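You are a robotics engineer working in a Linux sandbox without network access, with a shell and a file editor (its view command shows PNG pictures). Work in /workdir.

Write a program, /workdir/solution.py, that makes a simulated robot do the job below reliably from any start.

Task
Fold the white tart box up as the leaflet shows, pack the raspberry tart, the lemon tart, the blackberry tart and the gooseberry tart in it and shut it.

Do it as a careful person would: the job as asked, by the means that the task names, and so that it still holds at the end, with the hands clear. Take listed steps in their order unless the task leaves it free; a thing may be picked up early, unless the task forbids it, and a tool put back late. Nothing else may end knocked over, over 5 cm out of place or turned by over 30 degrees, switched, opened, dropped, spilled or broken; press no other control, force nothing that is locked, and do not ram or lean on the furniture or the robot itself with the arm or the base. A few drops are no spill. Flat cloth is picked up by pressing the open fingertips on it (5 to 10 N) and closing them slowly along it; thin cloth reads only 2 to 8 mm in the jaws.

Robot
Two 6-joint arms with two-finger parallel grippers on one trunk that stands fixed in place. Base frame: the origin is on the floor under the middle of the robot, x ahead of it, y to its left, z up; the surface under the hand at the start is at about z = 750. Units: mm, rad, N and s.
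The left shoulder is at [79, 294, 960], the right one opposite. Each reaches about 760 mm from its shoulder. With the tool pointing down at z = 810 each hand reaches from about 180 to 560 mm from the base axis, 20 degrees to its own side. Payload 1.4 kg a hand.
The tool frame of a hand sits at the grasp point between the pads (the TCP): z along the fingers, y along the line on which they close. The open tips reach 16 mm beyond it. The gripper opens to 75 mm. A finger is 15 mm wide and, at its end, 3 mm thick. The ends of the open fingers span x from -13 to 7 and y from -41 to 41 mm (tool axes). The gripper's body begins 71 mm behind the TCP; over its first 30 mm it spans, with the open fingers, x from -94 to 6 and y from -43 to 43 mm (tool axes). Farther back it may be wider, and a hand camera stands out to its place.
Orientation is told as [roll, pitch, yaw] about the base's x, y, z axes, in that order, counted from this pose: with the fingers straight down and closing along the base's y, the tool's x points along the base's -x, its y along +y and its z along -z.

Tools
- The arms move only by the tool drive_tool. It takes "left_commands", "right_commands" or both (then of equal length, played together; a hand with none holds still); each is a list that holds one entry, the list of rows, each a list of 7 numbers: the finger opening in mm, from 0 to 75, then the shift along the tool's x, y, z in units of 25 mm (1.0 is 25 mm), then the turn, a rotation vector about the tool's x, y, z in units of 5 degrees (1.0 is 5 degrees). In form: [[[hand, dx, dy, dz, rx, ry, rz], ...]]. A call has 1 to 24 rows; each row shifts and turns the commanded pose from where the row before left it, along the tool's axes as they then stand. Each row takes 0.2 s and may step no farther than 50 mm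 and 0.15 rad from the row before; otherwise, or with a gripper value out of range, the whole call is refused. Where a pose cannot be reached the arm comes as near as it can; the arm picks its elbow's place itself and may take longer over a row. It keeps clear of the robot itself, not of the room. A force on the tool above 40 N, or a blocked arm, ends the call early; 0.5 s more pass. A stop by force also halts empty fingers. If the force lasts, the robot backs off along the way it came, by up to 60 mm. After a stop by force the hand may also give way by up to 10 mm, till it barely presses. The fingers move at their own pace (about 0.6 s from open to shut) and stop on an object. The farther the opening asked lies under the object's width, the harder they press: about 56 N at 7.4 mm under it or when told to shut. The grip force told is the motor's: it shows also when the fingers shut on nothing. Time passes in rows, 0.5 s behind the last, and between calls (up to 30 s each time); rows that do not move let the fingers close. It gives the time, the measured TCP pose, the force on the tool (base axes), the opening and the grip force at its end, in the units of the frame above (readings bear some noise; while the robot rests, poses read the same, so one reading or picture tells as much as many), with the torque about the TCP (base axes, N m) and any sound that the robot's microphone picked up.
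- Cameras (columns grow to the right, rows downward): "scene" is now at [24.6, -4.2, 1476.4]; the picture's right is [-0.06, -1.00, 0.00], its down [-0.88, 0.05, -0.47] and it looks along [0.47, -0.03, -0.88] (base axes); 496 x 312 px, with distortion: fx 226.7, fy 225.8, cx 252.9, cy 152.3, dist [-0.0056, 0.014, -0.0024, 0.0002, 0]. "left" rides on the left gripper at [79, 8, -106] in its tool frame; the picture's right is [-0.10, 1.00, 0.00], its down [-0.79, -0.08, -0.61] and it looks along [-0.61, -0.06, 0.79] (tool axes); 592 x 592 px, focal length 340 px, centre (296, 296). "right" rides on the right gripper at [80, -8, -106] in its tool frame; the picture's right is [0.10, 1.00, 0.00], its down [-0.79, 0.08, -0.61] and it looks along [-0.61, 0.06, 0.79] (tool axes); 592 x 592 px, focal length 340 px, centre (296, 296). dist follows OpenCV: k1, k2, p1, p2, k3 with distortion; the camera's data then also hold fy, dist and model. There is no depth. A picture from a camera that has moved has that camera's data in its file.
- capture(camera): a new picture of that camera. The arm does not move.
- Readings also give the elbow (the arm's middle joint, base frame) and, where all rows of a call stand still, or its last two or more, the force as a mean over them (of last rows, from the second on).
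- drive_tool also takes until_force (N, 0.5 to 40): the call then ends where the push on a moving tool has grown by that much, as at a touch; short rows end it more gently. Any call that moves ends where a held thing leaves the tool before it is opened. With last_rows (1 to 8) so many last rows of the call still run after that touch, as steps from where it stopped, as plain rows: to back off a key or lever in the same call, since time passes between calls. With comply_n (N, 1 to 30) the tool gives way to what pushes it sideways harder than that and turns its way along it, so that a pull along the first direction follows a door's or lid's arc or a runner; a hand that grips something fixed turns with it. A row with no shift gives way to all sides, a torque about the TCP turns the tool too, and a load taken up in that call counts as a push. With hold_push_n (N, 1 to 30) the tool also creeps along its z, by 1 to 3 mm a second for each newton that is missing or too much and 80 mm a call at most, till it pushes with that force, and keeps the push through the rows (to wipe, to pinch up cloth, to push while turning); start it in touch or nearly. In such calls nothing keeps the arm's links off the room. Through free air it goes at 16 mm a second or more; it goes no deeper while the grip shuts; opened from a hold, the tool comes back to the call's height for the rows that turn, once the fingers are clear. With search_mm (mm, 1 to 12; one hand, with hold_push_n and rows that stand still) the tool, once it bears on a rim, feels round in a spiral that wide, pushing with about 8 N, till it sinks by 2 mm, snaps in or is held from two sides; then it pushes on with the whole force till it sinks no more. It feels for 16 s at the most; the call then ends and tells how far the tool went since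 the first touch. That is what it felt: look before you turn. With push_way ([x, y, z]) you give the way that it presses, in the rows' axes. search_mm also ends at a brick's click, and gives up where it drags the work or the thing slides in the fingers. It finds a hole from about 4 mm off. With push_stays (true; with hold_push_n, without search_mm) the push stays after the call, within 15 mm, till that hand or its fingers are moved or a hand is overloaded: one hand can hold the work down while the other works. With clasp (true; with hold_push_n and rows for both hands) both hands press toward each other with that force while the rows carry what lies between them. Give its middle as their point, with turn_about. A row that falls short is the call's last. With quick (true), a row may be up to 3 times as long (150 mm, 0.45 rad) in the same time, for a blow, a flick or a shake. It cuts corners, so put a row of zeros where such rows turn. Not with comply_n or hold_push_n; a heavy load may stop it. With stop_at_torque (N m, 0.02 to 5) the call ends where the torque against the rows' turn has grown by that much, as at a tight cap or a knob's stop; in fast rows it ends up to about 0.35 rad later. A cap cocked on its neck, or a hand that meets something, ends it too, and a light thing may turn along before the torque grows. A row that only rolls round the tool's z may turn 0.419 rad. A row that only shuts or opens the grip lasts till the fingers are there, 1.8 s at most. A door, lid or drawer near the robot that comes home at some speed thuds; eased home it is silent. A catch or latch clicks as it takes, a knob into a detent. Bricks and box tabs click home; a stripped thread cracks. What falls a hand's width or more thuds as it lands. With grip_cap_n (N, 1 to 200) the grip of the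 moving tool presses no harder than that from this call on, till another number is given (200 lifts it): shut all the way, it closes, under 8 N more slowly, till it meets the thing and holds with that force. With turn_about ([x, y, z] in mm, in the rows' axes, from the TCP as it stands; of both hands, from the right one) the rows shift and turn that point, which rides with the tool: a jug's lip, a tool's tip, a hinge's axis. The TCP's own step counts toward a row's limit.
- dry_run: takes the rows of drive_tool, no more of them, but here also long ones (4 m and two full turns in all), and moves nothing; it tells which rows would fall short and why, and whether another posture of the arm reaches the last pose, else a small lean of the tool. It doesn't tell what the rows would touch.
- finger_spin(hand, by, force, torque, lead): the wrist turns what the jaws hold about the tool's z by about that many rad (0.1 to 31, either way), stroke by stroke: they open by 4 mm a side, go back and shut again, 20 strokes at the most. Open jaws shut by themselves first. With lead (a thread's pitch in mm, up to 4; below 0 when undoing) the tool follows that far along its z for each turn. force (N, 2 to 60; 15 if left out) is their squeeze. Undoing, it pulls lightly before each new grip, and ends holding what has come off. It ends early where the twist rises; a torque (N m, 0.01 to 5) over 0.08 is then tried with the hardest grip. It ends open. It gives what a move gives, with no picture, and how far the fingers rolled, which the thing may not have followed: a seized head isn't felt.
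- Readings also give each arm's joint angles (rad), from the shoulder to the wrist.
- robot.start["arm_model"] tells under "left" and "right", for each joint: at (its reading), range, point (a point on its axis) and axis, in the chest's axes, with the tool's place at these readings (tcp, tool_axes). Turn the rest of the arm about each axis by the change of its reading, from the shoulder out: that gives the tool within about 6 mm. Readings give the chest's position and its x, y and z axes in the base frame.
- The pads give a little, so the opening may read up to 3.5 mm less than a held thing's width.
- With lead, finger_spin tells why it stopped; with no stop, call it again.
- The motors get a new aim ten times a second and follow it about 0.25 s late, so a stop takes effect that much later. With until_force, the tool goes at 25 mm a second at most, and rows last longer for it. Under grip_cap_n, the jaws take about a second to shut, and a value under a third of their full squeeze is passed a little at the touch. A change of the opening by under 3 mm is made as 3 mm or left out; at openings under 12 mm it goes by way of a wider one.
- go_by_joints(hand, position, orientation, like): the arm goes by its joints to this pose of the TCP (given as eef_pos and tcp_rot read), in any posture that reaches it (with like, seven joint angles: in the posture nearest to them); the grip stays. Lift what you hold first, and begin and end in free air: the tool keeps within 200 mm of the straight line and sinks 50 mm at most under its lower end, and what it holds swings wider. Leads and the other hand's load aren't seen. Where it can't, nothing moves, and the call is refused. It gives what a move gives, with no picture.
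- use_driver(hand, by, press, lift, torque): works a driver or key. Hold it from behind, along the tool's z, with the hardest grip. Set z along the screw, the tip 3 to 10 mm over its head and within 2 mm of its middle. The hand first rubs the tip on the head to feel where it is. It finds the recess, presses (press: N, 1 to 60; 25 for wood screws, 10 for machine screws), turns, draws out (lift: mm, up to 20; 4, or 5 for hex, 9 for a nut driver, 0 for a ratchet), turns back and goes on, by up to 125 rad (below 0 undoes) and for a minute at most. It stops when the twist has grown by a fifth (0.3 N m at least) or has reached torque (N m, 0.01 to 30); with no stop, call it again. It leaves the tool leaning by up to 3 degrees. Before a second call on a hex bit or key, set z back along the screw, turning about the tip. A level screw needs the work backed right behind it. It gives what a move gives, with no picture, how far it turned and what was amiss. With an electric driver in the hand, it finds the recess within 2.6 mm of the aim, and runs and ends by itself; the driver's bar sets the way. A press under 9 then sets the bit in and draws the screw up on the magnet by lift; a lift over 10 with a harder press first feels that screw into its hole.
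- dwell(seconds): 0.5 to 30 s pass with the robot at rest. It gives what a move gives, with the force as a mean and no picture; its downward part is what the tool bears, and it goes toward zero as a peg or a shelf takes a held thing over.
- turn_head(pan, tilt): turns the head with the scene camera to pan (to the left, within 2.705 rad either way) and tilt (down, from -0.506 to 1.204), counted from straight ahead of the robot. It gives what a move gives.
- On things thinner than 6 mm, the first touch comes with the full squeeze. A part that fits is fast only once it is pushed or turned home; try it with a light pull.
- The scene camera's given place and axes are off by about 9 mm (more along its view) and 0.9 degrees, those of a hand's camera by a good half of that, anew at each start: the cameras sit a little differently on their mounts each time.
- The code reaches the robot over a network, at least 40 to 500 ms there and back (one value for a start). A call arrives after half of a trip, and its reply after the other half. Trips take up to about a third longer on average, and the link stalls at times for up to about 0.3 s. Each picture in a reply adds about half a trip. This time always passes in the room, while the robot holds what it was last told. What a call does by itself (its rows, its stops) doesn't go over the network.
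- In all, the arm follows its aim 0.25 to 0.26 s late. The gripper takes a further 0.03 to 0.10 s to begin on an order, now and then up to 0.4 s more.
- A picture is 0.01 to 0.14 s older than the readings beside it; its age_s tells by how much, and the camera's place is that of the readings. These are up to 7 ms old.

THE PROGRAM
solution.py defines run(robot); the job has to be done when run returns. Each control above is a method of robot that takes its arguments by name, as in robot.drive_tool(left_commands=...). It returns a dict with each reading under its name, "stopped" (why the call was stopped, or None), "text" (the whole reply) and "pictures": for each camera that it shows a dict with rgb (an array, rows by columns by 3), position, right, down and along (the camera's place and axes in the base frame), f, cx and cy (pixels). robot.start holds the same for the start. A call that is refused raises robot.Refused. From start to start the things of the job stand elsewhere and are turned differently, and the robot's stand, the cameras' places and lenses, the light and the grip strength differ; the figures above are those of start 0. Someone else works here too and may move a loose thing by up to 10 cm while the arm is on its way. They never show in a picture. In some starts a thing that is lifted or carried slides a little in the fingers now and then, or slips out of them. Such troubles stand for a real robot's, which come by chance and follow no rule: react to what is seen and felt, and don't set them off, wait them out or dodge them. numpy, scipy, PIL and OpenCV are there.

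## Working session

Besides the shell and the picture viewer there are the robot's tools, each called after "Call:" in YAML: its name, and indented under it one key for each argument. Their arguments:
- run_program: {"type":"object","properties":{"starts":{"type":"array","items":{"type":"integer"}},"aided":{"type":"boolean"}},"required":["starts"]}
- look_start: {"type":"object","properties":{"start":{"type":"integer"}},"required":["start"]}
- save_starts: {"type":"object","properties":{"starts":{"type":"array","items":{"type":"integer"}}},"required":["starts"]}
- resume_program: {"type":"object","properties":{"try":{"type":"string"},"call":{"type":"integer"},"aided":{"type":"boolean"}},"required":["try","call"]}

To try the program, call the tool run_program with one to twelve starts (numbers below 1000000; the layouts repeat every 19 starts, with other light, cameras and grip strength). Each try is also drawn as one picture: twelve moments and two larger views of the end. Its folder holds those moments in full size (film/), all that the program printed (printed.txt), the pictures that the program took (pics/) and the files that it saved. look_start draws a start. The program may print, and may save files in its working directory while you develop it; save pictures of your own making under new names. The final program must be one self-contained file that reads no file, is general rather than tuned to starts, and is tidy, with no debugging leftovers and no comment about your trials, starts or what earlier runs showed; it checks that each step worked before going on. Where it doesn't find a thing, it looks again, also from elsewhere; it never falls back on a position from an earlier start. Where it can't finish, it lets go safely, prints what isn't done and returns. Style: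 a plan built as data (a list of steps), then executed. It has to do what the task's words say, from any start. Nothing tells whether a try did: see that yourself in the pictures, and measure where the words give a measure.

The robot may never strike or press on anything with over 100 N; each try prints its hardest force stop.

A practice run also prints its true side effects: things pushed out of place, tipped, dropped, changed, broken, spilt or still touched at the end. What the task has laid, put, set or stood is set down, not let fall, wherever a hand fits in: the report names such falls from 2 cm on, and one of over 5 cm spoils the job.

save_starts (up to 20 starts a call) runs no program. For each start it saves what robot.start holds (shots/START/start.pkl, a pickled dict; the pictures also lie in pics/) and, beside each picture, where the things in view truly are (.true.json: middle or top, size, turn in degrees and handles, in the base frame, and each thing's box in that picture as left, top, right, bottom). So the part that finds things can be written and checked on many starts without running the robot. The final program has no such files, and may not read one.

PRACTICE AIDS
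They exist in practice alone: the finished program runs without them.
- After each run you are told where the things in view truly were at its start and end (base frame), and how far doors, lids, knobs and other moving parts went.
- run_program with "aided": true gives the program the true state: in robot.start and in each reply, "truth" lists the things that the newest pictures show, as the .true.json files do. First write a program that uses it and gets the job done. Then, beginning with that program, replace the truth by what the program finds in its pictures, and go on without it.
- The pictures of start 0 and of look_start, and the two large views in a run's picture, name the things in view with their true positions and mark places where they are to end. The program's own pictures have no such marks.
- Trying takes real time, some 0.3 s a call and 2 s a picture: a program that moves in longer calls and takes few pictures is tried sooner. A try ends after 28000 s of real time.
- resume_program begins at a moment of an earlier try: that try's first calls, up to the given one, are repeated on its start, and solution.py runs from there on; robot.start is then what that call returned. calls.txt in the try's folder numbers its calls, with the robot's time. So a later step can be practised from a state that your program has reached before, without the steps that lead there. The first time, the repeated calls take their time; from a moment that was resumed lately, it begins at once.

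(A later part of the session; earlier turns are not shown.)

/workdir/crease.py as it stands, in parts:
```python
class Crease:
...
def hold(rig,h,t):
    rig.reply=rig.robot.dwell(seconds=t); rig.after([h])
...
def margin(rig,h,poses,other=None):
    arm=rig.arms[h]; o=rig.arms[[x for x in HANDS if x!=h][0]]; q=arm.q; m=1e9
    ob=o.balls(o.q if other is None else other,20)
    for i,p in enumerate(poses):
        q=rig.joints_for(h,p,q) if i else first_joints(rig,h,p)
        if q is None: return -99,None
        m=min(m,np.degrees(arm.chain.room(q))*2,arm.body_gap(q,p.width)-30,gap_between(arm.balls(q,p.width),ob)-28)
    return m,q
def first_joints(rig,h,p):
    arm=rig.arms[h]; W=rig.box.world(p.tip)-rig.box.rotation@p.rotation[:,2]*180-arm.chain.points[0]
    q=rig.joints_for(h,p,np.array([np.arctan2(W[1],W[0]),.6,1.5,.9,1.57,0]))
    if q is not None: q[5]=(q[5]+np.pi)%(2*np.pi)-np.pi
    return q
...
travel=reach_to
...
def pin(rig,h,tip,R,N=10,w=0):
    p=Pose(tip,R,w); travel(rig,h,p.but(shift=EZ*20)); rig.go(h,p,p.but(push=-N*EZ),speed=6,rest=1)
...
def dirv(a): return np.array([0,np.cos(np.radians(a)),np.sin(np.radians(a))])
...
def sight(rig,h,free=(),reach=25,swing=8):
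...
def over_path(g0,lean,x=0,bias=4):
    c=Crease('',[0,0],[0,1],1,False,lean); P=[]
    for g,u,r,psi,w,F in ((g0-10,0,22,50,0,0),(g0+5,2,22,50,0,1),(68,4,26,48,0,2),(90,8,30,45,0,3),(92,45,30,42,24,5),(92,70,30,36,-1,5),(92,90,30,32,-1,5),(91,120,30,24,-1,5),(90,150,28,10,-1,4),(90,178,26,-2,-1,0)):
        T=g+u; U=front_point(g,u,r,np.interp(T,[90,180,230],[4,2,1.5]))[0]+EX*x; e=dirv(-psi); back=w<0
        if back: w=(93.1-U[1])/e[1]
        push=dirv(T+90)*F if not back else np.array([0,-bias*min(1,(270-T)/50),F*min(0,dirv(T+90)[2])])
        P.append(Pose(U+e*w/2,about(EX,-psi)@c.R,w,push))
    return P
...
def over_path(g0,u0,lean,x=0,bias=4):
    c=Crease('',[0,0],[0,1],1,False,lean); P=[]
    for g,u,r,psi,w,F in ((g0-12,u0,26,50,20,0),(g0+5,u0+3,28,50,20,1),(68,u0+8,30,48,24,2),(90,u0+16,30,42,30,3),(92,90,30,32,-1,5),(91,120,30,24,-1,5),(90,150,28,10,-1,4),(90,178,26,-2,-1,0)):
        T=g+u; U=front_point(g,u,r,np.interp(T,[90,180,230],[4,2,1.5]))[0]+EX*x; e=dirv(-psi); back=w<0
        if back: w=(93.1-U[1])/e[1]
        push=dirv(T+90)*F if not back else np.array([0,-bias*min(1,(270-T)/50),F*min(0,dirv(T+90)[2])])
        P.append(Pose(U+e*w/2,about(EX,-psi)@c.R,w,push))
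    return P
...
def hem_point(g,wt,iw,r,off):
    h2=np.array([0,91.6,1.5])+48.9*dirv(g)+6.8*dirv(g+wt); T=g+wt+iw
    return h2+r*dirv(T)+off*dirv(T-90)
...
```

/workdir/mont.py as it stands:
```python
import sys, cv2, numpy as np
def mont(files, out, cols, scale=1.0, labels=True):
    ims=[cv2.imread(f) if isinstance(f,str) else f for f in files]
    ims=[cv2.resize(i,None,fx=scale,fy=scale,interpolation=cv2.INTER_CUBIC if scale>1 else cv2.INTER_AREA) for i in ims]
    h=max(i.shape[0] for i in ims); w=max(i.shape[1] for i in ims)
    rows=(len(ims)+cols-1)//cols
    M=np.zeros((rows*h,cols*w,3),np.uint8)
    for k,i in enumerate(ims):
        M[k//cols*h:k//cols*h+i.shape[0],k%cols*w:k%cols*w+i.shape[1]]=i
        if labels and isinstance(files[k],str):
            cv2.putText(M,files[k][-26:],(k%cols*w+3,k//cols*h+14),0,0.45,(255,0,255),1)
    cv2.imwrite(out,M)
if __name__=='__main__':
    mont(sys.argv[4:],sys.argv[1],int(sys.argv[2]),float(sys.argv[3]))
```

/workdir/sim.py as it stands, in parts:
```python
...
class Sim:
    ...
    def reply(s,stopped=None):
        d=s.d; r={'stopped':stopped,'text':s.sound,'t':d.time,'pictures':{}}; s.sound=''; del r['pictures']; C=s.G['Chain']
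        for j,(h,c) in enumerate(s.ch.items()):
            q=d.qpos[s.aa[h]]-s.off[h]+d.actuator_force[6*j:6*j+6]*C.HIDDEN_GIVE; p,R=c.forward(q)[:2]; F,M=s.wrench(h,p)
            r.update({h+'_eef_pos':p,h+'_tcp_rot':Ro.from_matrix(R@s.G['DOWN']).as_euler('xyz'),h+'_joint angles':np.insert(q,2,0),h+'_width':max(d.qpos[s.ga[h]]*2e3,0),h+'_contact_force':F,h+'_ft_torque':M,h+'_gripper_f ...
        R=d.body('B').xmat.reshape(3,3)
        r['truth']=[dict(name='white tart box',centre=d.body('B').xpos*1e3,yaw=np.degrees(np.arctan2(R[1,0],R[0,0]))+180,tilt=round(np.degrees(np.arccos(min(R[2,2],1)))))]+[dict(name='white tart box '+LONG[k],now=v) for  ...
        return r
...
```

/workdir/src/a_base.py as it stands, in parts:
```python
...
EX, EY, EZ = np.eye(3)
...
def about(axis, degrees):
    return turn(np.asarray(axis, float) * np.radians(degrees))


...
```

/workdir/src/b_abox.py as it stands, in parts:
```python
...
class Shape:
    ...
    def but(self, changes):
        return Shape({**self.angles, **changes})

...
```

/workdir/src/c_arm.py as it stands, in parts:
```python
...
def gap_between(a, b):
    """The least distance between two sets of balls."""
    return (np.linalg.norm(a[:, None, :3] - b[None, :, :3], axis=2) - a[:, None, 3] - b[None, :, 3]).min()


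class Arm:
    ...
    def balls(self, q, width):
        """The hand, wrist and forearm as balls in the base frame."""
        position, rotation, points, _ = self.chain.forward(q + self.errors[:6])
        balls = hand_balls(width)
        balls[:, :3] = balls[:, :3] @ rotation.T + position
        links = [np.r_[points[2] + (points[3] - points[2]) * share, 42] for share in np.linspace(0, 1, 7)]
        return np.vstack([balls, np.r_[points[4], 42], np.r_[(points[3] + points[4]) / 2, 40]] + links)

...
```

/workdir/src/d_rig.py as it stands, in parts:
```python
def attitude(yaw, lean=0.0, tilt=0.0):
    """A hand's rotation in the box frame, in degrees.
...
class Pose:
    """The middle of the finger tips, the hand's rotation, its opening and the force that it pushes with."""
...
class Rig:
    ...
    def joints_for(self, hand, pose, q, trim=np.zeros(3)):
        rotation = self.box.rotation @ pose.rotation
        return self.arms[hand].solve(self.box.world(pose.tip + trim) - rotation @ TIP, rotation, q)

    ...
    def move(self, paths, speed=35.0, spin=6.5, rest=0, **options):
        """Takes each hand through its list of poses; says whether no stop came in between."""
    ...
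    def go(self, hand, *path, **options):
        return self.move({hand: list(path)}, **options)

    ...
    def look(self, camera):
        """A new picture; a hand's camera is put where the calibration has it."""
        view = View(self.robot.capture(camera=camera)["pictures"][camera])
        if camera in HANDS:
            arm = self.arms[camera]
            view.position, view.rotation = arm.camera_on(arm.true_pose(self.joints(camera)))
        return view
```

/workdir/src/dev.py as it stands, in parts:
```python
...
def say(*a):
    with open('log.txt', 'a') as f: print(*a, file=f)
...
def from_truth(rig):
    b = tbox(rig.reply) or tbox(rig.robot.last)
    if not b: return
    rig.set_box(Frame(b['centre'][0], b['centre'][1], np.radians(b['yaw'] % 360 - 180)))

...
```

```bash
cd /workdir && ./l2 20; grep -i -E "click|sound" runs/065_start14/log.txt | head
```

```text
/workdir/runs/065_start14
#208 r g[0,-150,3] e[1,1,-0] w60 F[0,4,26] B378,-188,752,-9 FFe82 FS85 FW35 NFe82 NS85 
#209 l g[0,198,91] e[-2,2,0] w0 F[-1,0,0] B378,-188,752,-9 FFe82 FW35 NFe82 WT1 
#211 l g[0,163,31] e[-1,0,2] w0 F[-3,2,3] B378,-188,752,-9 FFe82 FW35 NFe82 WT1 
#212 l g[0,152,54] e[-0,-2,3] w0 F[0,1,-4] B378,-188,754,-9 tilt1 BW1 FFe82 FW43 NFe82 WT1 
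#213 l g[0,131,70] e[-0,-2,4] w24 F[0,1,-4] B378,-188,761,-9 tilt5 BW4 FFe85 FW62 IW1 NFe85 NS84 WT2 
#214 l g[0,106,69] e[-1,-2,5] w56 F[-4,4,2] B378,-189,765,-9 tilt8 BW7 FFe89 FW86 IW2 NFe89 NS84 WT3 
#215 l g[0,88,59] e[-2,2,-1] w62 F[-6,10,5] B378,-188,758,-9 tilt4 BW4 FFe109 FW92 IW11 NFe113 NS84 WT24 
#216 l g[0,78,48] e[-2,7,-5] w62 F[-5,8,5] B378,-188,752,-9 FFe113 FW92 IW10 NFe118 NS84 WT49 
#217 l g[0,73,40] e[-0,1,2] w54 F[-4,5,6] B378,-188,751,-9 FFe108 FW92 IW12 NFe109 NS84 WT66 
#218 l g[0,73,34] e[0,-3,8] w47 F[-5,12,14] B378,-188,751,-9 FFe106 FS84 FW92 IW32 NFe106 NS84 WT59 
#219 l g[-1,73,31] e[0,0,0] w37 F[-1,0,2] B378,-189,752,-9 FFe90 FS86 FW88 IW76 NFe90 NS86 WT52 stopped in row 3 (left hand): the held thing left the tool; the commanded pose is now the measured one
#220 l g[0,80,22] e[2,-11,3] w27 F[-4,8,6] B378,-198,751,-10 FFe93 FS87 FW91 IW87 NFe93 NS87 WT61 
#221 l g[3,68,23] e[0,0,0] w20 F[0,1,1] B377,-202,751,-10 FFe90 FS88 FW89 IW98 NFe90 NS88 WT63 stopped in row 2 (left hand): the held thing left the tool; the commanded pose is now the measured one
#222 l g[3,71,22] e[0,0,0] w10 F[0,0,1] B377,-203,752,-10 FFe90 FS88 FW90 IW114 NFe90 NS88 WT62 stopped in row 7 (left hand): the held thing left the tool; the commanded pose is now the measured one
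#223 l g[0,88,18] e[3,-12,3] w9 F[2,-3,5] B377,-203,752,-10 BW-2 FFe90 FS88 FW90 IW116 LID2 NFe90 NS88 WT64 
#224 l g[0,88,18] e[3,-12,3] w9 F[2,-3,5] B377,-203,752,-10 tilt1 BW-3 FFe90 FS88 FW90 IW116 LID2 NFe90 NS88 WT64 
#225 l g[0,88,18] e[2,-4,-0] w16 F[-2,2,0] B378,-191,752,-10 FFe90 FS88 FW90 IW111 NFe90 NS88 WT58 
#226 l g[0,88,18] e[0,-0,0] w60 F[-6,6,2] B377,-190,752,-10 FFe86 FW56 IW68 NFe86 NS88 WT35 
#227 l g[0,88,98] e[1,-1,-2] w60 F[1,-1,-2] B377,-192,752,-10 FFe86 FW52 IW68 NFe86 NS88 WT35 
  sight 0.19 16 tip[-1, 66, 95] vs truth[-1, -24, 0] yaw3.4
```

```bash
cd /workdir && cat >> crease.py <<'E'
def insist(rig,h,p,**k):
    for _ in range(3):
        if rig.go(h,p,**k) or 'left the tool' not in rig.reply['stopped']: return
def hem_pose(c,x,g,wt,iw,r,psi,w,push):
    U=hem_point(g,wt,iw,r,3.5 if w==0 else 2)+EX*x
    return Pose(U+dirv(-psi)*w/2,about(EX,-psi)@c.R,w,push)
def soften_path(g0,lean,x=0):
    c=Crease('',[0,0],[0,1],1,False,lean); P=[]
    for g,wt,iw,r,F,psi in ((g0-10,0,0,22,0,50),(g0+8,1,1,24,1,50),(68,3,3,28,2,50),(90,6,5,30,2,50),(90,32,10,30,2,45),(88,58,12,28,2,40)):
        P.append(hem_pose(c,x,g,wt,iw,r,psi,0,dirv(g+wt+iw+90)*F))
    for g,wt,iw,F in ((80,80,10,4),(65,95,7,5),(50,106,4,6),(38,114,2,6)):
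        P.append(hem_pose(c,x,g,wt,iw,26,35,0,[0,.5,-F]))
    return P
E
./x 065 208 <<'E'
h='left'; P=soften_path(35,22)
travel(rig,'left',P[0].but(shift=[0,35,60]),120); rig.look(h); from_truth(rig)
rig.go('left',P[0].but(shift=[0,30,12]),P[0],speed=8)
for p in P[1:]: insist(rig,h,p,speed=4,grip_cap_n=200)
hold(rig,h,7); g=P[-1].but(push=(0,0,0))
rig.go(h,g,g.but(shift=[0,15,25]),g.but(shift=[0,45,40]),speed=6); sight(rig,'left')
E
```

```text
runs/065_start14/ck_at_208.pkl
fake ok
```

Call:
resume_program:
  try: "065_start14"
  call: 208
  aided: true

```text
start 14: the program ran to its end; ended at 535 s after 15 calls; force stops 0; side effects: tart box inner is still touched; tart box back is still touched; tart box lid is still touched; tart box does not stay where it was left; picture: runs/066_start14/film.png
truly, at the start (base frame, mm): white tart box middle [350.0, -206.0, 751.0], turned 161.0 degrees; raspberry tart middle [378.0, 179.0, 763.0], turned -114.0 degrees; white tart box inside top [349.0, -208.0, 753.0], turned 161.0 degrees; lemon tart middle [343.0, 100.0, 763.0], turned -114.0 degrees; blackberry tart middle [456.0, 145.0, 763.0], turned -114.0 degrees; gooseberry tart middle [422.0, 66.0, 763.0], turned -114.0 degrees; small baking sheet middle [400.0, 123.0, 755.0], turned -114.0 degrees; white tart box right front ear middle [284.0, -59.0, 751.0], turned to -0.0 degrees (shut 90.0, open 0.0); white tart box right side middle [245.0, -170.0, 751.0], turned to 0.0 degrees (shut 90.0, open 0.0); white tart box front wall middle [388.0, -96.0, 751.0], turned to -0.0 degrees (shut 90.0, open 0.0); white tart box wall top middle [397.0, -70.0, 751.0], turned to -0.0 degrees (shut 90.0, open 0.0); white tart box inner wall middle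 [406.0, -44.0, 751.0], turned to 0.0 degrees (shut 90.0, open 0.0); white tart box right back ear middle [207.0, -279.0, 751.0], turned to 0.0 degrees (shut 90.0, open 0.0); white tart box left front ear middle [493.0, -131.0, 751.0], turned to -0.0 degrees (shut 90.0, open 0.0); white tart box left side middle [455.0, -242.0, 751.0], turned to 0.0 degrees (shut 90.0, open 0.0); white tart box back wall middle [312.0, -316.0, 751.0], turned to -0.0 degrees (shut 90.0, open 0.0)
truly, at the end (base frame, mm): white tart box middle [379.0, -191.0, 753.0], turned 170.0 degrees; raspberry tart middle [378.0, 179.0, 763.0], turned -114.0 degrees; white tart box inside top [379.0, -193.0, 754.0], turned 170.0 degrees; lemon tart middle [343.0, 100.0, 763.0], turned -114.0 degrees; blackberry tart middle [456.0, 145.0, 763.0], turned -114.0 degrees; gooseberry tart middle [422.0, 66.0, 763.0], turned -114.0 degrees; white tart box back wall middle [359.0, -305.0, 751.0], turned to 0.7 degrees (shut 90.0, open 0.0); white tart box inner wall middle [403.0, -60.0, 822.0], turned to 1.0 degrees (shut 90.0, open 0.0); white tart box wall top middle [400.0, -73.0, 798.0], turned to 0.9 degrees (shut 90.0, open 0.0); white tart box right back ear middle [302.0, -271.0, 779.0], turned to 81.6 degrees (shut 90.0, open 0.0); white tart box left back ear middle [425.0, -293.0, 780.0], turned to 82.5 degrees (shut 90.0, open 0.0); white tart box lid middle [339.0, -415.0, 751.0], turned to 0.1 degrees (shut 90.0, open 0.0); white tart box front wall middle [398.0, -88.0, 775.0], turned to 57.1 degrees (shut 90.0, open 0.0); white tart box right front ear middle [336.0, -91.0, 782.0], turned to 83.5 degrees (shut 90.0, open 0.0); white tart box left front ear middle [456.0, -111.0, 783.0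], turned to 82.2 degrees (shut 90.0, open 0.0); white tart box right lid wing middle [239.0, -400.0, 752.0], turned to 0.5 degrees (shut 90.0, open 0.0)
truly, parts that move: white tart box right front ear turns from 90 (shut) to 0 (open) degrees: -0 at the start, -0 to 134.5 on the way, 83.5 at the end; white tart box right side turns from 90 (shut) to 0 (open) degrees: 0 at the start, 0 to 86.9 on the way, 83.6 at the end; white tart box front wall turns from 90 (shut) to 0 (open) degrees: -0 at the start, -0 to 93.6 on the way, 57.1 at the end; white tart box wall top turns from 90 (shut) to 0 (open) degrees: -0 at the start, -0 to 6.6 on the way, 0.9 at the end; white tart box inner wall turns from 90 (shut) to 0 (open) degrees: 0 at the start, 0 to 1 on the way, 1 at the end; white tart box right back ear turns from 90 (shut) to 0 (open) degrees: 0 at the start, 0 to 86.9 on the way, 81.6 at the end; white tart box left front ear turns from 90 (shut) to 0 (open) degrees: -0 at the start, -0 to 122.1 on the way, 82.2 at the end; white tart box left side turns from 90 (shut) to 0 (open) degrees: 0 at the start, 0 to 84.9 on the way, 84.9 at the end
```

```bash
cd /workdir && ./l2 16
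```

```text
/workdir/runs/066_start14
#209 l g[0,198,91] e[-2,2,1] w0 F[1,1,2] B378,-188,752,-9 FW35 NFe82 WT1 
#211 l g[0,163,31] e[-1,0,1] w0 F[-3,1,3] B378,-188,752,-9 FFe82 FW35 NFe82 WT1 
#212 l g[0,152,54] e[-0,-2,3] w0 F[5,0,-3] B378,-188,754,-9 tilt1 BW1 FFe82 FW43 NFe82 WT1 
#213 l g[0,123,79] e[-0,-2,5] w0 F[0,1,-4] B378,-189,765,-9 tilt8 BW7 FFe84 FW54 IW1 LID1 NFe84 WT1 
#214 l g[0,89,87] e[-1,-0,3] w0 F[-5,4,1] B378,-189,767,-9 tilt9 BW8 FFe88 FW83 IW1 LID1 NFe89 WT1 
#215 l g[0,71,81] e[-0,11,-5] w0 F[-6,12,5] B378,-188,761,-9 tilt6 BW6 FFe107 FW92 IW1 NFe108 WT5 
#216 l g[0,63,68] e[1,20,-10] w0 F[-5,14,7] B379,-191,751,-10 FFe118 FW92 IW1 NFe121 NS84 WT7 
#217 l g[0,69,60] e[1,13,-2] w0 F[-5,12,14] B379,-191,751,-10 FFe122 FW94 IW1 NFe134 NS84 WT7 
#218 l g[0,81,57] e[3,5,1] w0 F[4,0,7] B379,-191,751,-10 FFe98 FW92 IW1 NFe102 WT3 
#219 l g[0,94,54] e[3,3,3] w0 F[3,1,8] B379,-191,751,-10 FFe88 FW82 IW1 NFe88 
#220 l g[0,102,49] e[4,0,5] w0 F[0,3,11] B379,-191,751,-10 FFe86 FW75 IW1 NFe87 
#221 l g[0,102,49] e[4,1,5] w0 F[0,2,12] B379,-191,751,-10 FFe86 FW75 IW1 NFe87 
#222 l g[0,147,89] e[-1,-1,0] w0 F[5,-3,-2] B379,-191,753,-10 tilt1 FFe82 FW57 IW1 NFe84 
  sight 0.30 24 tip[-22, 178, 89] vs truth[-16, 29, -0] yaw3.8
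```

```bash
cd /workdir && ls runs/066_start14/pics runs/065_start14/pics && python3 -c "
from mont import mont
import glob
fs=sorted(glob.glob('runs/066_start14/pics/*left.png'))[-2:]+sorted(glob.glob('runs/065_start14/pics/*left.png'))[-1:]
mont(fs,'v/a.png',3,0.75)"
```

```text
runs/065_start14/pics:
246_right.json
246_right.png
251_right.json
251_right.png
255_left.json
255_left.png
275_left.json
275_left.png

runs/066_start14/pics:
256_left.json
256_left.png
271_left.json
271_left.png
```

View /workdir/v/a.png

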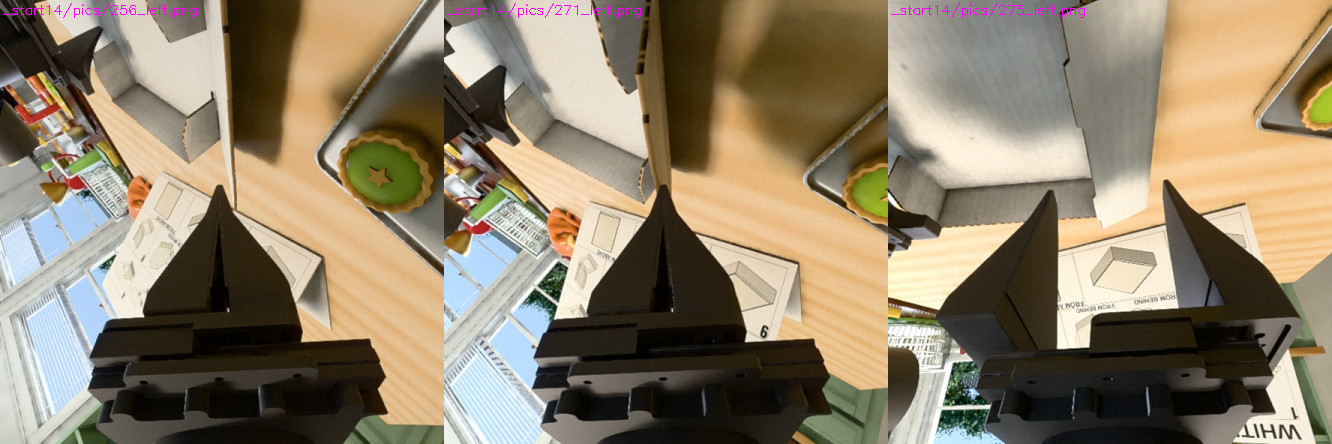

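```bash
cd /workdir && cat >> crease.py <<'E'
def rpin(rig,others,N=12):
    o=[]; Q=[]; q=None
    for p in others: q=first_joints(rig,'left',p) if q is None else rig.joints_for('left',p,q); Q.append(q)
    for yaw in range(0,360,45):
        for l in (0,15,30):
            p=Pose([0,-45,3],about(EX,l)@attitude(yaw),0); m,q=margin(rig,'right',[p.but(shift=EZ*90),p])
            if q is None: continue
            g=min(gap_between(rig.arms['right'].balls(q,0),rig.arms['left'].balls(k,P.width))-28 for k,P in zip(Q,others))
            o.append((min(m,g,30)-abs(l)/5,round(m),round(g),yaw,l,p))
    o=max(o,key=lambda x:x[0]); say('rpin',o[1:-1]); p=o[-1]; travel(rig,'right',p.but(shift=EZ*70)); pin(rig,'right',p.tip,p.rotation,N,0)
E
grep -n "" runs/065_start14/log.txt | head -12 | cut -c1-120
./x 065 206 <<'E'
h='left'; P=soften_path(35,22); rpin(rig,P+over_path(35,22))
travel(rig,'left',P[0].but(shift=[0,35,60]),120); rig.look(h); from_truth(rig)
rig.go('left',P[0].but(shift=[0,30,12]),P[0],speed=8)
for p in P[1:]: insist(rig,h,p,speed=4,grip_cap_n=200)
hold(rig,h,7); g=P[-1].but(push=(0,0,0))
rig.go(h,g,g.but(shift=[0,15,25]),g.but(shift=[0,45,40]),speed=6); sight(rig,'left')
E
cat /tmp/fk/log.txt | head
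```

```text
1:grip -1 40 (0, 0, 0)
2:#200 r g[-88,0,82] e[2.3,0.7,-3.0] w51 F[-3,-1,0] r[0,-1,0] M[6,7,4] G0 B389,-274,752,7 FBe82 FFe82 FS85 FW35 NBe82 NF
3:  sight 0.73 55 tip[-95.2, -1.4, 80.4] vs truth[-9.3, -2.1, 1.0] yaw-0.7 tilt[0.4, -0.3]
4:#202 r g[-88,0,28] e[2.0,-0.5,-0.4] w51 F[-1,0,2] r[0,0,0] M[-2,4,7] G0 B389,-274,752,7 FBe82 FFe82 FS85 FW35 NBe82 NF
5:#203 r g[-88,0,27] e[0.8,0.1,-1.2] w2 F[3,-1,2] r[0,0,0] M[39,1,7] G53 B392,-274,752,6 FBe82 FFe82 FS85 FW35 NBe82 NFe
6:#204 r g[-93,113,27] e[4.2,-0.6,-0.2] w2 F[-3,-2,0] r[0,-1,0] M[8,-2,10] G53 B378,-188,752,-9 FBe82 FFe82 FS85 FW35 NB
7:#205 r g[-87,0,82] e[4.6,2.9,-2.2] w40 F[-1,0,-2] r[1,-1,0] M[2,-7,-2] G0 B378,-188,752,-9 FBe82 FFe82 FS85 FW35 NBe82
8:  sight 0.83 67 tip[-87.3, 5.4, 79.4] vs truth[-7.0, -2.3, 0.1] yaw-0.7 tilt[0.0, -0.2]
9:#207 r g[0,-150,23] e[-2.0,2.2,-0.8] w60 F[1,0,0] r[0,1,0] M[-7,2,2] G0 B378,-188,752,-9 FBe82 FFe82 FS85 FW35 NFe82 N
10:#208 r g[0,-150,3] e[1.0,1.3,-0.2] w60 F[0,4,26] r[1,0,0] M[-16,58,-11] G0 B378,-188,752,-9 FBe82 FFe82 FS85 FW35 NFe
11:#209 l g[0,198,91] e[-2.9,2.7,0.7] w0 F[-1,0,0] r[0,1,0] M[7,4,1] G40 r g[0,-150,3] e[0.7,1.3,-0.3] w60 F[0,3,26] r[1
12:#211 l g[0,163,31] e[-1.2,0.7,2.3] w0 F[-3,2,3] r[0,0,0] M[6,8,-4] G40 r g[5,-149,3] e[0.7,1.3,-0.3] w60 F[1,3,25] r[Traceback (most recent call last):
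  File "/workdir/mkx.py", line 5, in <module>
    f=sorted(glob.glob(f'runs/{sys.argv[1]}*/ck_'+(f'at_{sys.argv[2]}.pkl' if sys.argv[2].isdigit() else f'{sys.argv[2]}_*.pkl')))[-1]; print(f)
      ~~~~~~~~~~~~~~~~~~~~~~~~~~~~~~~~~~~~~~~~~~~~~~~~~~~~~~~~~~~~~~~~~~~~~~~~~~~~~~~~~~~~~~~~~~~~~~~~~~~~~~~~~~~~~~~~~~~~~~~~~~~~^^^^
IndexError: list index out of range
```

```bash
cd /workdir && ./x 065 205 <<'E'
h='left'; from_truth(rig); P=soften_path(35,22); rpin(rig,P+over_path(35,22))
travel(rig,'left',P[0].but(shift=[0,35,60]),120); rig.look(h); from_truth(rig)
rig.go('left',P[0].but(shift=[0,30,12]),P[0],speed=8)
for p in P[1:]: insist(rig,h,p,speed=4,grip_cap_n=200)
hold(rig,h,7); g=P[-1].but(push=(0,0,0))
rig.go(h,g,g.but(shift=[0,15,25]),g.but(shift=[0,45,40]),speed=6); sight(rig,'left')
E
cat /tmp/fk/log.txt | head
```

```text
runs/065_start14/ck_at_205.pkl
fake ok
rpin (80, 37, 0, 15)
```

Call:
resume_program:
  try: "065_start14"
  call: 205
  aided: true

```text
start 14: the program ran to its end; ended at 538 s after 18 calls; force stops 0; side effects: tart box is still touched; picture: runs/067_start14/film.png
truly, at the start (base frame, mm): white tart box middle [350.0, -206.0, 751.0], turned 161.0 degrees; raspberry tart middle [378.0, 179.0, 763.0], turned -114.0 degrees; white tart box inside top [349.0, -208.0, 753.0], turned 161.0 degrees; lemon tart middle [343.0, 100.0, 763.0], turned -114.0 degrees; blackberry tart middle [456.0, 145.0, 763.0], turned -114.0 degrees; gooseberry tart middle [422.0, 66.0, 763.0], turned -114.0 degrees; small baking sheet middle [400.0, 123.0, 755.0], turned -114.0 degrees; white tart box right front ear middle [284.0, -59.0, 751.0], turned to -0.0 degrees (shut 90.0, open 0.0); white tart box right side middle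 [245.0, -170.0, 751.0], turned to 0.0 degrees (shut 90.0, open 0.0); white tart box front wall middle [388.0, -96.0, 751.0], turned to -0.0 degrees (shut 90.0, open 0.0); white tart box wall top middle [397.0, -70.0, 751.0], turned to -0.0 degrees (shut 90.0, open 0.0); white tart box inner wall middle [406.0, -44.0, 751.0], turned to 0.0 degrees (shut 90.0, open 0.0); white tart box right back ear middle [207.0, -279.0, 751.0], turned to 0.0 degrees (shut 90.0, open 0.0); white tart box left front ear middle [493.0, -131.0, 751.0], turned to -0.0 degrees (shut 90.0, open 0.0); white tart box left side middle [455.0, -242.0, 751.0], turned to 0.0 degrees (shut 90.0, open 0.0); white tart box back wall middle [312.0, -316.0, 751.0], turned to -0.0 degrees (shut 90.0, open 0.0)
truly, at the end (base frame, mm): white tart box middle [378.0, -188.0, 751.0], turned 171.0 degrees; raspberry tart middle [378.0, 179.0, 763.0], turned -114.0 degrees; white tart box inside top [378.0, -189.0, 753.0], turned 171.0 degrees; lemon tart middle [343.0, 100.0, 763.0], turned -114.0 degrees; blackberry tart middle [456.0, 145.0, 763.0], turned -114.0 degrees; gooseberry tart middle [422.0, 66.0, 763.0], turned -114.0 degrees; white tart box inner wall middle [396.0, -77.0, 817.0], turned to 1.5 degrees (shut 90.0, open 0.0); white tart box back wall middle [359.0, -302.0, 752.0], turned to 0.0 degrees (shut 90.0, open 0.0); white tart box wall top middle [398.0, -67.0, 792.0], turned to 62.8 degrees (shut 90.0, open 0.0); white tart box right back ear middle [302.0, -269.0, 778.0], turned to 81.5 degrees (shut 90.0, open 0.0); white tart box left back ear middle [423.0, -288.0, 778.0], turned to 82.3 degrees (shut 90.0, open 0.0); white tart box front wall middle [395.0, -81.0, 770.0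], turned to 48.5 degrees (shut 90.0, open 0.0); white tart box right side middle [291.0, -173.0, 776.0], turned to 85.5 degrees (shut 90.0, open 0.0); white tart box left side middle [465.0, -202.0, 776.0], turned to 85.5 degrees (shut 90.0, open 0.0); white tart box right front ear middle [334.0, -88.0, 778.0], turned to 83.2 degrees (shut 90.0, open 0.0); white tart box left front ear middle [451.0, -107.0, 778.0], turned to 83.2 degrees (shut 90.0, open 0.0)
truly, parts that move: white tart box right front ear turns from 90 (shut) to 0 (open) degrees: -0 at the start, -0 to 97.7 on the way, 83.2 at the end; white tart box right side turns from 90 (shut) to 0 (open) degrees: 0 at the start, 0 to 86.9 on the way, 85.5 at the end; white tart box front wall turns from 90 (shut) to 0 (open) degrees: -0 at the start, -0 to 91.2 on the way, 48.5 at the end; white tart box wall top turns from 90 (shut) to 0 (open) degrees: -0 at the start, -0 to 107.5 on the way, 62.8 at the end; white tart box inner wall turns from 90 (shut) to 0 (open) degrees: 0 at the start, 0 to 12.7 on the way, 1.5 at the end; white tart box right back ear turns from 90 (shut) to 0 (open) degrees: 0 at the start, 0 to 81.5 on the way, 81.5 at the end; white tart box left front ear turns from 90 (shut) to 0 (open) degrees: -0 at the start, -0 to 97.5 on the way, 83.2 at the end; white tart box left side turns from 90 (shut) to 0 (open) degrees: 0 at the start, 0 to 86.2 on the way, 85.5 at the end
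```

```bash
cd /workdir && ./l2 17
```

```text
/workdir/runs/067_start14
#206 r g[0,-45,73] e[0,-0,-1] w0 F[0,0,2] B378,-188,752,-9 FFe82 FS85 FW35 NFe82 NS85 WT1 
#207 r g[0,-45,23] e[-3,-1,0] w0 F[0,0,1] B378,-188,752,-9 FFe82 FS85 FW35 NFe82 NS85 WT1 
#208 r g[0,-45,3] e[3,0,-0] w0 F[-3,-2,19] B378,-188,751,-9 FFe82 FS85 FW35 NFe82 NS85 WT1 
#209 l g[0,198,91] e[-6,3,-2] w0 F[0,0,3] B378,-188,751,-9 FS85 FW35 NFe82 NS85 WT1 
#211 l g[0,163,31] e[-1,0,2] w0 F[-4,2,2] B378,-188,751,-9 FFe82 FS85 FW35 NFe82 NS85 WT1 
#212 l g[0,152,54] e[0,-1,3] w0 F[-1,1,-3] B378,-188,751,-9 FFe82 FS85 FW46 IW1 NFe82 NS85 WT1 
#213 l g[0,123,79] e[-2,-1,3] w0 F[-1,1,-4] B378,-188,751,-9 FFe86 FS84 FW69 IW3 NFe86 NS84 WT4 
#214 l g[0,89,87] e[-1,-1,5] w0 F[-5,4,1] B378,-188,751,-9 FFe90 FS84 FW90 IW4 NFe90 NS84 WT5 
#215 l g[0,71,81] e[-0,0,3] w0 F[-5,7,4] B378,-188,751,-9 FFe97 FS83 FW91 IW13 NFe98 NS83 WT19 
#216 l g[0,63,68] e[0,-3,6] w0 F[-4,4,5] B378,-188,751,-9 FFe98 FS83 FW91 IW13 NFe98 NS83 WT42 
#217 l g[0,69,60] e[2,-4,7] w0 F[-3,1,7] B378,-188,751,-9 FFe96 FS84 FW91 IW12 NFe96 NS84 WT52 
#218 l g[0,81,57] e[2,-3,4] w0 F[3,-3,4] B378,-188,751,-9 FFe88 FS84 FW78 IW11 NFe88 NS84 WT74 
#219 l g[0,94,54] e[2,-0,2] w0 F[3,-2,6] B378,-188,751,-9 FFe84 FS85 FW56 IW10 NFe84 NS85 WT93 
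#220 l g[0,102,49] e[1,7,-3] w0 F[4,-1,3] B378,-188,751,-9 FFe82 FS86 FW30 IW9 NFe82 NS86 WT107 
#221 l g[0,102,49] e[0,8,-3] w0 F[4,0,3] B378,-188,751,-9 FFe82 FS86 FW29 IW9 NFe82 NS86 WT108 
#222 l g[0,147,89] e[0,0,1] w0 F[5,-4,-1] B378,-188,751,-9 FFe83 FS86 FW48 IW2 NFe83 NS86 WT63 
  sight 0.21 20 tip[-10, 175, 90] vs truth[-10, 28, -0] yaw5.4
```

```bash
cd /workdir && cat >> crease.py <<'E'
def close_path(lean,x=0,r=32,z=20):
    c=Crease('',[0,0],[0,1],1,False,lean); P=[]
    for g,wt,iw,F,psi,w in ((38,58,2,0,35,30),(60,70,3,1,35,40),(78,80,5,2,30,55),(86,90,10,4,25,60),(88,90,30,5,20,60),(90,90,55,5,10,50),(90,90,75,5,0,36),(90,90,90,5,-3,26)):
        P.append(hem_pose(c,x,g,wt,iw,r,psi,w,dirv(g+wt+iw+90)*F-EZ*F*.3*(iw>40)))
    return P
E
./x 067 222 <<'E'
h='left'; from_truth(rig); P=close_path(22)
rig.go(h,P[0].but(shift=[0,10,25]),P[0],speed=8)
for p in P[1:]: insist(rig,h,p,speed=4,grip_cap_n=200)
g=P[-1].but(push=(0,0,0)); hold(rig,h,2)
m=g.but(tip=[0,88,18],width=12); insist(rig,h,m,speed=2); insist(rig,h,m.but(width=0),rest=4); hold(rig,h,2)
rig.go(h,m.but(width=16),rest=2); rig.go(h,m.but(width=60),rest=2); rig.go(h,rig.goals[h].but(shift=EZ*80),speed=12); sight(rig,'left')
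E
```

```text
runs/067_start14/ck_at_222.pkl
fake ok
```

Call:
resume_program:
  try: "067_start14"
  call: 222
  aided: true

```text
start 14: the program ran to its end; ended at 563 s after 16 calls; force stops 0; side effects: tart box is still touched; picture: runs/068_start14/film.png
truly, at the start (base frame, mm): white tart box middle [350.0, -206.0, 751.0], turned 161.0 degrees; raspberry tart middle [378.0, 179.0, 763.0], turned -114.0 degrees; white tart box inside top [349.0, -208.0, 753.0], turned 161.0 degrees; lemon tart middle [343.0, 100.0, 763.0], turned -114.0 degrees; blackberry tart middle [456.0, 145.0, 763.0], turned -114.0 degrees; gooseberry tart middle [422.0, 66.0, 763.0], turned -114.0 degrees; small baking sheet middle [400.0, 123.0, 755.0], turned -114.0 degrees; white tart box right front ear middle [284.0, -59.0, 751.0], turned to -0.0 degrees (shut 90.0, open 0.0); white tart box right side middle [245.0, -170.0, 751.0], turned to 0.0 degrees (shut 90.0, open 0.0); white tart box front wall middle [388.0, -96.0, 751.0], turned to -0.0 degrees (shut 90.0, open 0.0); white tart box wall top middle [397.0, -70.0, 751.0], turned to -0.0 degrees (shut 90.0, open 0.0); white tart box inner wall middle [406.0, -44.0, 751.0], turned to 0.0 degrees (shut 90.0, open 0.0); white tart box right back ear middle [207.0, -279.0, 751.0], turned to 0.0 degrees (shut 90.0, open 0.0); white tart box left front ear middle [493.0, -131.0, 751.0], turned to -0.0 degrees (shut 90.0, open 0.0); white tart box left side middle [455.0, -242.0, 751.0], turned to 0.0 degrees (shut 90.0, open 0.0); white tart box back wall middle [312.0, -316.0, 751.0], turned to -0.0 degrees (shut 90.0, open 0.0)
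truly, at the end (base frame, mm): white tart box middle [379.0, -184.0, 751.0], turned 171.0 degrees; white tart box inside top [379.0, -186.0, 753.0], turned 171.0 degrees; lemon tart middle [343.0, 100.0, 763.0], turned -114.0 degrees; gooseberry tart middle [422.0, 66.0, 763.0], turned -114.0 degrees; white tart box inner wall middle [395.0, -90.0, 801.0], turned to 59.8 degrees (shut 90.0, open 0.0); white tart box back wall middle [360.0, -299.0, 751.0], turned to 0.0 degrees (shut 90.0, open 0.0); white tart box right back ear middle [305.0, -265.0, 777.0], turned to 81.4 degrees (shut 90.0, open 0.0); white tart box left back ear middle [423.0, -285.0, 777.0], turned to 82.2 degrees (shut 90.0, open 0.0); white tart box wall top middle [399.0, -65.0, 793.0], turned to 58.6 degrees (shut 90.0, open 0.0); white tart box right front ear middle [337.0, -86.0, 777.0], turned to 86.2 degrees (shut 90.0, open 0.0); white tart box front wall middle [397.0, -79.0, 771.0], turned to 52.0 degrees (shut 90.0, open 0.0); white tart box right side middle [293.0, -170.0, 776.0], turned to 88.5 degrees (shut 90.0, open 0.0); white tart box left side middle [465.0, -198.0, 776.0], turned to 88.7 degrees (shut 90.0, open 0.0); white tart box left front ear middle [451.0, -105.0, 777.0], turned to 86.4 degrees (shut 90.0, open 0.0); white tart box lid middle [342.0, -408.0, 751.0], turned to -0.0 degrees (shut 90.0, open 0.0); white tart box right lid wing middle [241.0, -395.0, 752.0], turned to 0.5 degrees (shut 90.0, open 0.0)
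truly, parts that move: white tart box right front ear turns from 90 (shut) to 0 (open) degrees: -0 at the start, -0 to 97.7 on the way, 86.2 at the end; white tart box right side turns from 90 (shut) to 0 (open) degrees: 0 at the start, 0 to 92 on the way, 88.5 at the end; white tart box front wall turns from 90 (shut) to 0 (open) degrees: -0 at the start, -0 to 91.2 on the way, 52 at the end; white tart box wall top turns from 90 (shut) to 0 (open) degrees: -0 at the start, -0 to 107.5 on the way, 58.6 at the end; white tart box inner wall turns from 90 (shut) to 0 (open) degrees: 0 at the start, 0 to 111 on the way, 59.8 at the end; white tart box right back ear turns from 90 (shut) to 0 (open) degrees: 0 at the start, 0 to 81.5 on the way, 81.4 at the end; white tart box left front ear turns from 90 (shut) to 0 (open) degrees: -0 at the start, -0 to 97.5 on the way, 86.4 at the end; white tart box left side turns from 90 (shut) to 0 (open) degrees: 0 at the start, 0 to 91.9 on the way, 88.7 at the end
```

```bash
cd /workdir && ./l2 19
```

```text
/workdir/runs/068_start14
#223 l g[0,139,62] e[-2,2,1] w30 F[1,1,2] B378,-188,751,-9 FFe83 FS86 FW48 IW2 NFe83 NS86 WT63 
#224 l g[0,108,62] e[-1,-0,1] w39 F[-5,4,2] B378,-188,751,-9 FFe85 FS85 FW61 IW2 NFe85 NS85 WT68 
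#225 l g[0,89,49] e[-1,-0,1] w56 F[-5,4,3] B378,-188,751,-9 FFe87 FS84 FW72 IW4 NFe88 NS84 WT86 
#226 l g[0,83,37] e[-0,-0,2] w58 F[-4,2,6] B378,-188,751,-9 FFe93 FS90 FW78 IW7 NFe93 NS90 WT96 
#227 l g[0,86,27] e[-1,-3,7] w58 F[-5,3,12] B378,-188,751,-9 FFe94 FS91 FW80 IW26 NFe95 NS91 WT86 
#228 l g[0,89,21] e[-0,-7,10] w50 F[-4,1,17] B378,-188,751,-9 FFe96 FS92 FW83 IW48 NFe96 NS92 WT74 
#229 l g[0,93,20] e[-0,0,0] w36 F[-3,-2,0] B378,-187,751,-9 FFe90 FS92 FW89 IW75 NFe90 NS92 WT88 
#230 l g[0,96,19] e[-0,-4,1] w27 F[-5,-1,1] B379,-185,751,-9 FFe90 FS92 FW89 IW75 NFe90 NS92 WT88 
#231 l g[0,96,19] e[-0,-4,1] w27 F[-4,0,2] B379,-185,751,-9 FFe90 FS92 FW89 IW75 NFe90 NS92 WT88 
#232 l g[0,88,18] e[-2,0,2] w15 F[-8,9,1] B379,-183,752,-10 FFe90 FS91 FW90 IW95 NFe90 NS90 WT74 
#233 l g[0,88,18] e[-2,2,3] w9 F[0,1,2] B379,-184,752,-10 FFe90 FS91 FW90 IW111 NFe90 NS90 WT69 
#234 l g[0,88,18] e[-2,2,3] w9 F[0,1,3] B379,-184,751,-9 FFe90 FS91 FW90 IW111 NFe90 NS90 WT69 
#235 l g[0,88,18] e[-1,0,3] w17 F[4,-4,3] B379,-184,751,-9 FFe90 FS91 FW90 IW93 NFe90 NS90 WT76 
#236 l g[0,88,18] e[-0,-0,4] w60 F[-7,5,1] B379,-184,751,-9 FFe89 FS90 FW85 IW69 NFe89 NS90 WT70 
#237 l g[0,88,98] e[-2,0,0] w60 F[0,0,-3] B379,-184,751,-9 FFe86 FS89 FW52 IW60 NFe86 NS88 WT59 
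  sight 0.34 25 tip[-3, 63, 98] vs truth[-0, -21, -0] yaw0.2
```

```bash
cd /workdir
./x 068 231 <<'E'
h='left'; g=rig.goals[h]; r=rig.goals['right']
for F in (8,11,14,17,20):
    rig.move({h:[g.but(push=[0,F,-4])],'right':[r.but(push=[0,-(F-6)*.6,-13])]},speed=1,rest=4)
rig.move({h:[g.but(push=[0,0,0],shift=[0,-4,0])],'right':[r]},speed=3,rest=2)
rig.go(h,g.but(push=[0,0,0],shift=[0,-8,0],width=60),rest=2); rig.go(h,rig.goals[h].but(shift=EZ*80),speed=12); sight(rig,'left')
E
```

```text
runs/068_start14/ck_at_231.pkl
fake ok
```

Call:
resume_program:
  try: "068_start14"
  call: 231
  aided: true

```text
start 14: the program ran to its end; ended at 569 s after 9 calls; force stops 0; side effects: tart box is still touched; tart box left back ear is still touched; picture: runs/069_start14/film.png
truly, at the start (base frame, mm): white tart box middle [350.0, -206.0, 751.0], turned 161.0 degrees; raspberry tart middle [378.0, 179.0, 763.0], turned -114.0 degrees; white tart box inside top [349.0, -208.0, 753.0], turned 161.0 degrees; lemon tart middle [343.0, 100.0, 763.0], turned -114.0 degrees; blackberry tart middle [456.0, 145.0, 763.0], turned -114.0 degrees; gooseberry tart middle [422.0, 66.0, 763.0], turned -114.0 degrees; small baking sheet middle [400.0, 123.0, 755.0], turned -114.0 degrees; white tart box right front ear middle [284.0, -59.0, 751.0], turned to -0.0 degrees (shut 90.0, open 0.0); white tart box right side middle [245.0, -170.0, 751.0], turned to 0.0 degrees (shut 90.0, open 0.0); white tart box front wall middle [388.0, -96.0, 751.0], turned to -0.0 degrees (shut 90.0, open 0.0); white tart box wall top middle [397.0, -70.0, 751.0], turned to -0.0 degrees (shut 90.0, open 0.0); white tart box inner wall middle [406.0, -44.0, 751.0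], turned to 0.0 degrees (shut 90.0, open 0.0); white tart box right back ear middle [207.0, -279.0, 751.0], turned to 0.0 degrees (shut 90.0, open 0.0); white tart box left front ear middle [493.0, -131.0, 751.0], turned to -0.0 degrees (shut 90.0, open 0.0); white tart box left side middle [455.0, -242.0, 751.0], turned to 0.0 degrees (shut 90.0, open 0.0); white tart box back wall middle [312.0, -316.0, 751.0], turned to -0.0 degrees (shut 90.0, open 0.0)
truly, at the end (base frame, mm): white tart box middle [382.0, -162.0, 751.0], turned 170.0 degrees; white tart box inside top [382.0, -164.0, 753.0], turned 170.0 degrees; lemon tart middle [343.0, 100.0, 763.0], turned -114.0 degrees; gooseberry tart middle [422.0, 66.0, 763.0], turned -114.0 degrees; white tart box back wall middle [362.0, -277.0, 751.0], turned to 0.0 degrees (shut 90.0, open 0.0); white tart box right back ear middle [307.0, -243.0, 777.0], turned to 81.2 degrees (shut 90.0, open 0.0); white tart box left back ear middle [424.0, -263.0, 775.0], turned to 81.3 degrees (shut 90.0, open 0.0); white tart box inner wall middle [398.0, -67.0, 804.0], turned to 46.0 degrees (shut 90.0, open 0.0); white tart box wall top middle [402.0, -43.0, 793.0], turned to 63.1 degrees (shut 90.0, open 0.0); white tart box right front ear middle [339.0, -63.0, 777.0], turned to 85.6 degrees (shut 90.0, open 0.0); white tart box front wall middle [400.0, -57.0, 771.0], turned to 51.2 degrees (shut 90.0, open 0.0); white tart box right side middle [296.0, -148.0, 776.0], turned to 87.8 degrees (shut 90.0, open 0.0); white tart box left side middle [466.0, -176.0, 776.0], turned to 91.7 degrees (shut 90.0, open 0.0); white tart box left front ear middle [452.0, -84.0, 775.0], turned to 88.5 degrees (shut 90.0, open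 0.0); white tart box lid middle [344.0, -386.0, 752.0], turned to -0.0 degrees (shut 90.0, open 0.0); white tart box right lid wing middle [244.0, -373.0, 752.0], turned to 0.5 degrees (shut 90.0, open 0.0)
truly, parts that move: white tart box right front ear turns from 90 (shut) to 0 (open) degrees: -0 at the start, -0 to 96.1 on the way, 85.6 at the end; white tart box right side turns from 90 (shut) to 0 (open) degrees: 0 at the start, 0 to 92 on the way, 87.8 at the end; white tart box front wall turns from 90 (shut) to 0 (open) degrees: -0 at the start, -0 to 90.5 on the way, 51.2 at the end; white tart box wall top turns from 90 (shut) to 0 (open) degrees: -0 at the start, -0 to 96.2 on the way, 63.1 at the end; white tart box inner wall turns from 90 (shut) to 0 (open) degrees: 0 at the start, 0 to 78.3 on the way, 46 at the end; white tart box right back ear turns from 90 (shut) to 0 (open) degrees: 0 at the start, 0 to 81.5 on the way, 81.2 at the end; white tart box left front ear turns from 90 (shut) to 0 (open) degrees: -0 at the start, -0 to 95.6 on the way, 88.5 at the end; white tart box left side turns from 90 (shut) to 0 (open) degrees: 0 at the start, 0 to 91.9 on the way, 91.7 at the end
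```

```bash
cd /workdir && ./l2 10
```

```text
/workdir/runs/069_start14
#232 l g[0,96,19] e[0,-4,2] w27 F[3,-12,7] B379,-185,751,-9 FFe90 FS92 FW89 IW75 NFe90 NS92 WT88 
#233 l g[0,96,19] e[0,-4,2] w27 F[2,-13,7] B379,-185,751,-9 FFe90 FS92 FW89 IW75 NFe90 NS92 WT88 
#234 l g[0,96,19] e[1,-0,3] w27 F[-3,-11,9] B379,-181,751,-10 FFe90 FS92 FW89 IW76 NFe90 NS92 WT87 
#235 l g[0,96,19] e[0,6,1] w28 F[-1,-14,8] B380,-174,751,-10 FFe90 FS92 FW89 IW77 NFe90 NS92 WT87 
#236 l g[0,96,19] e[0,7,1] w28 F[-3,-18,9] B380,-174,751,-10 FFe90 FS92 FW89 IW78 NFe90 NS92 WT86 
#237 l g[0,92,19] e[-5,12,3] w27 F[-4,6,0] B382,-162,752,-10 FFe90 FS92 FW90 IW72 NFe90 NS90 WT83 
#238 l g[0,88,19] e[0,1,4] w60 F[-7,7,1] B382,-162,751,-10 FFe90 FS92 FW90 IW46 NFe90 NS89 WT77 
#239 l g[0,88,99] e[1,0,0] w60 F[1,0,-2] B382,-162,751,-10 FFe88 FS92 FW51 IW46 NFe86 NS88 WT63 
  sight 0.13 17 tip[-41, 69, 99] vs truth[-42, 7, -0] yaw11.9
```

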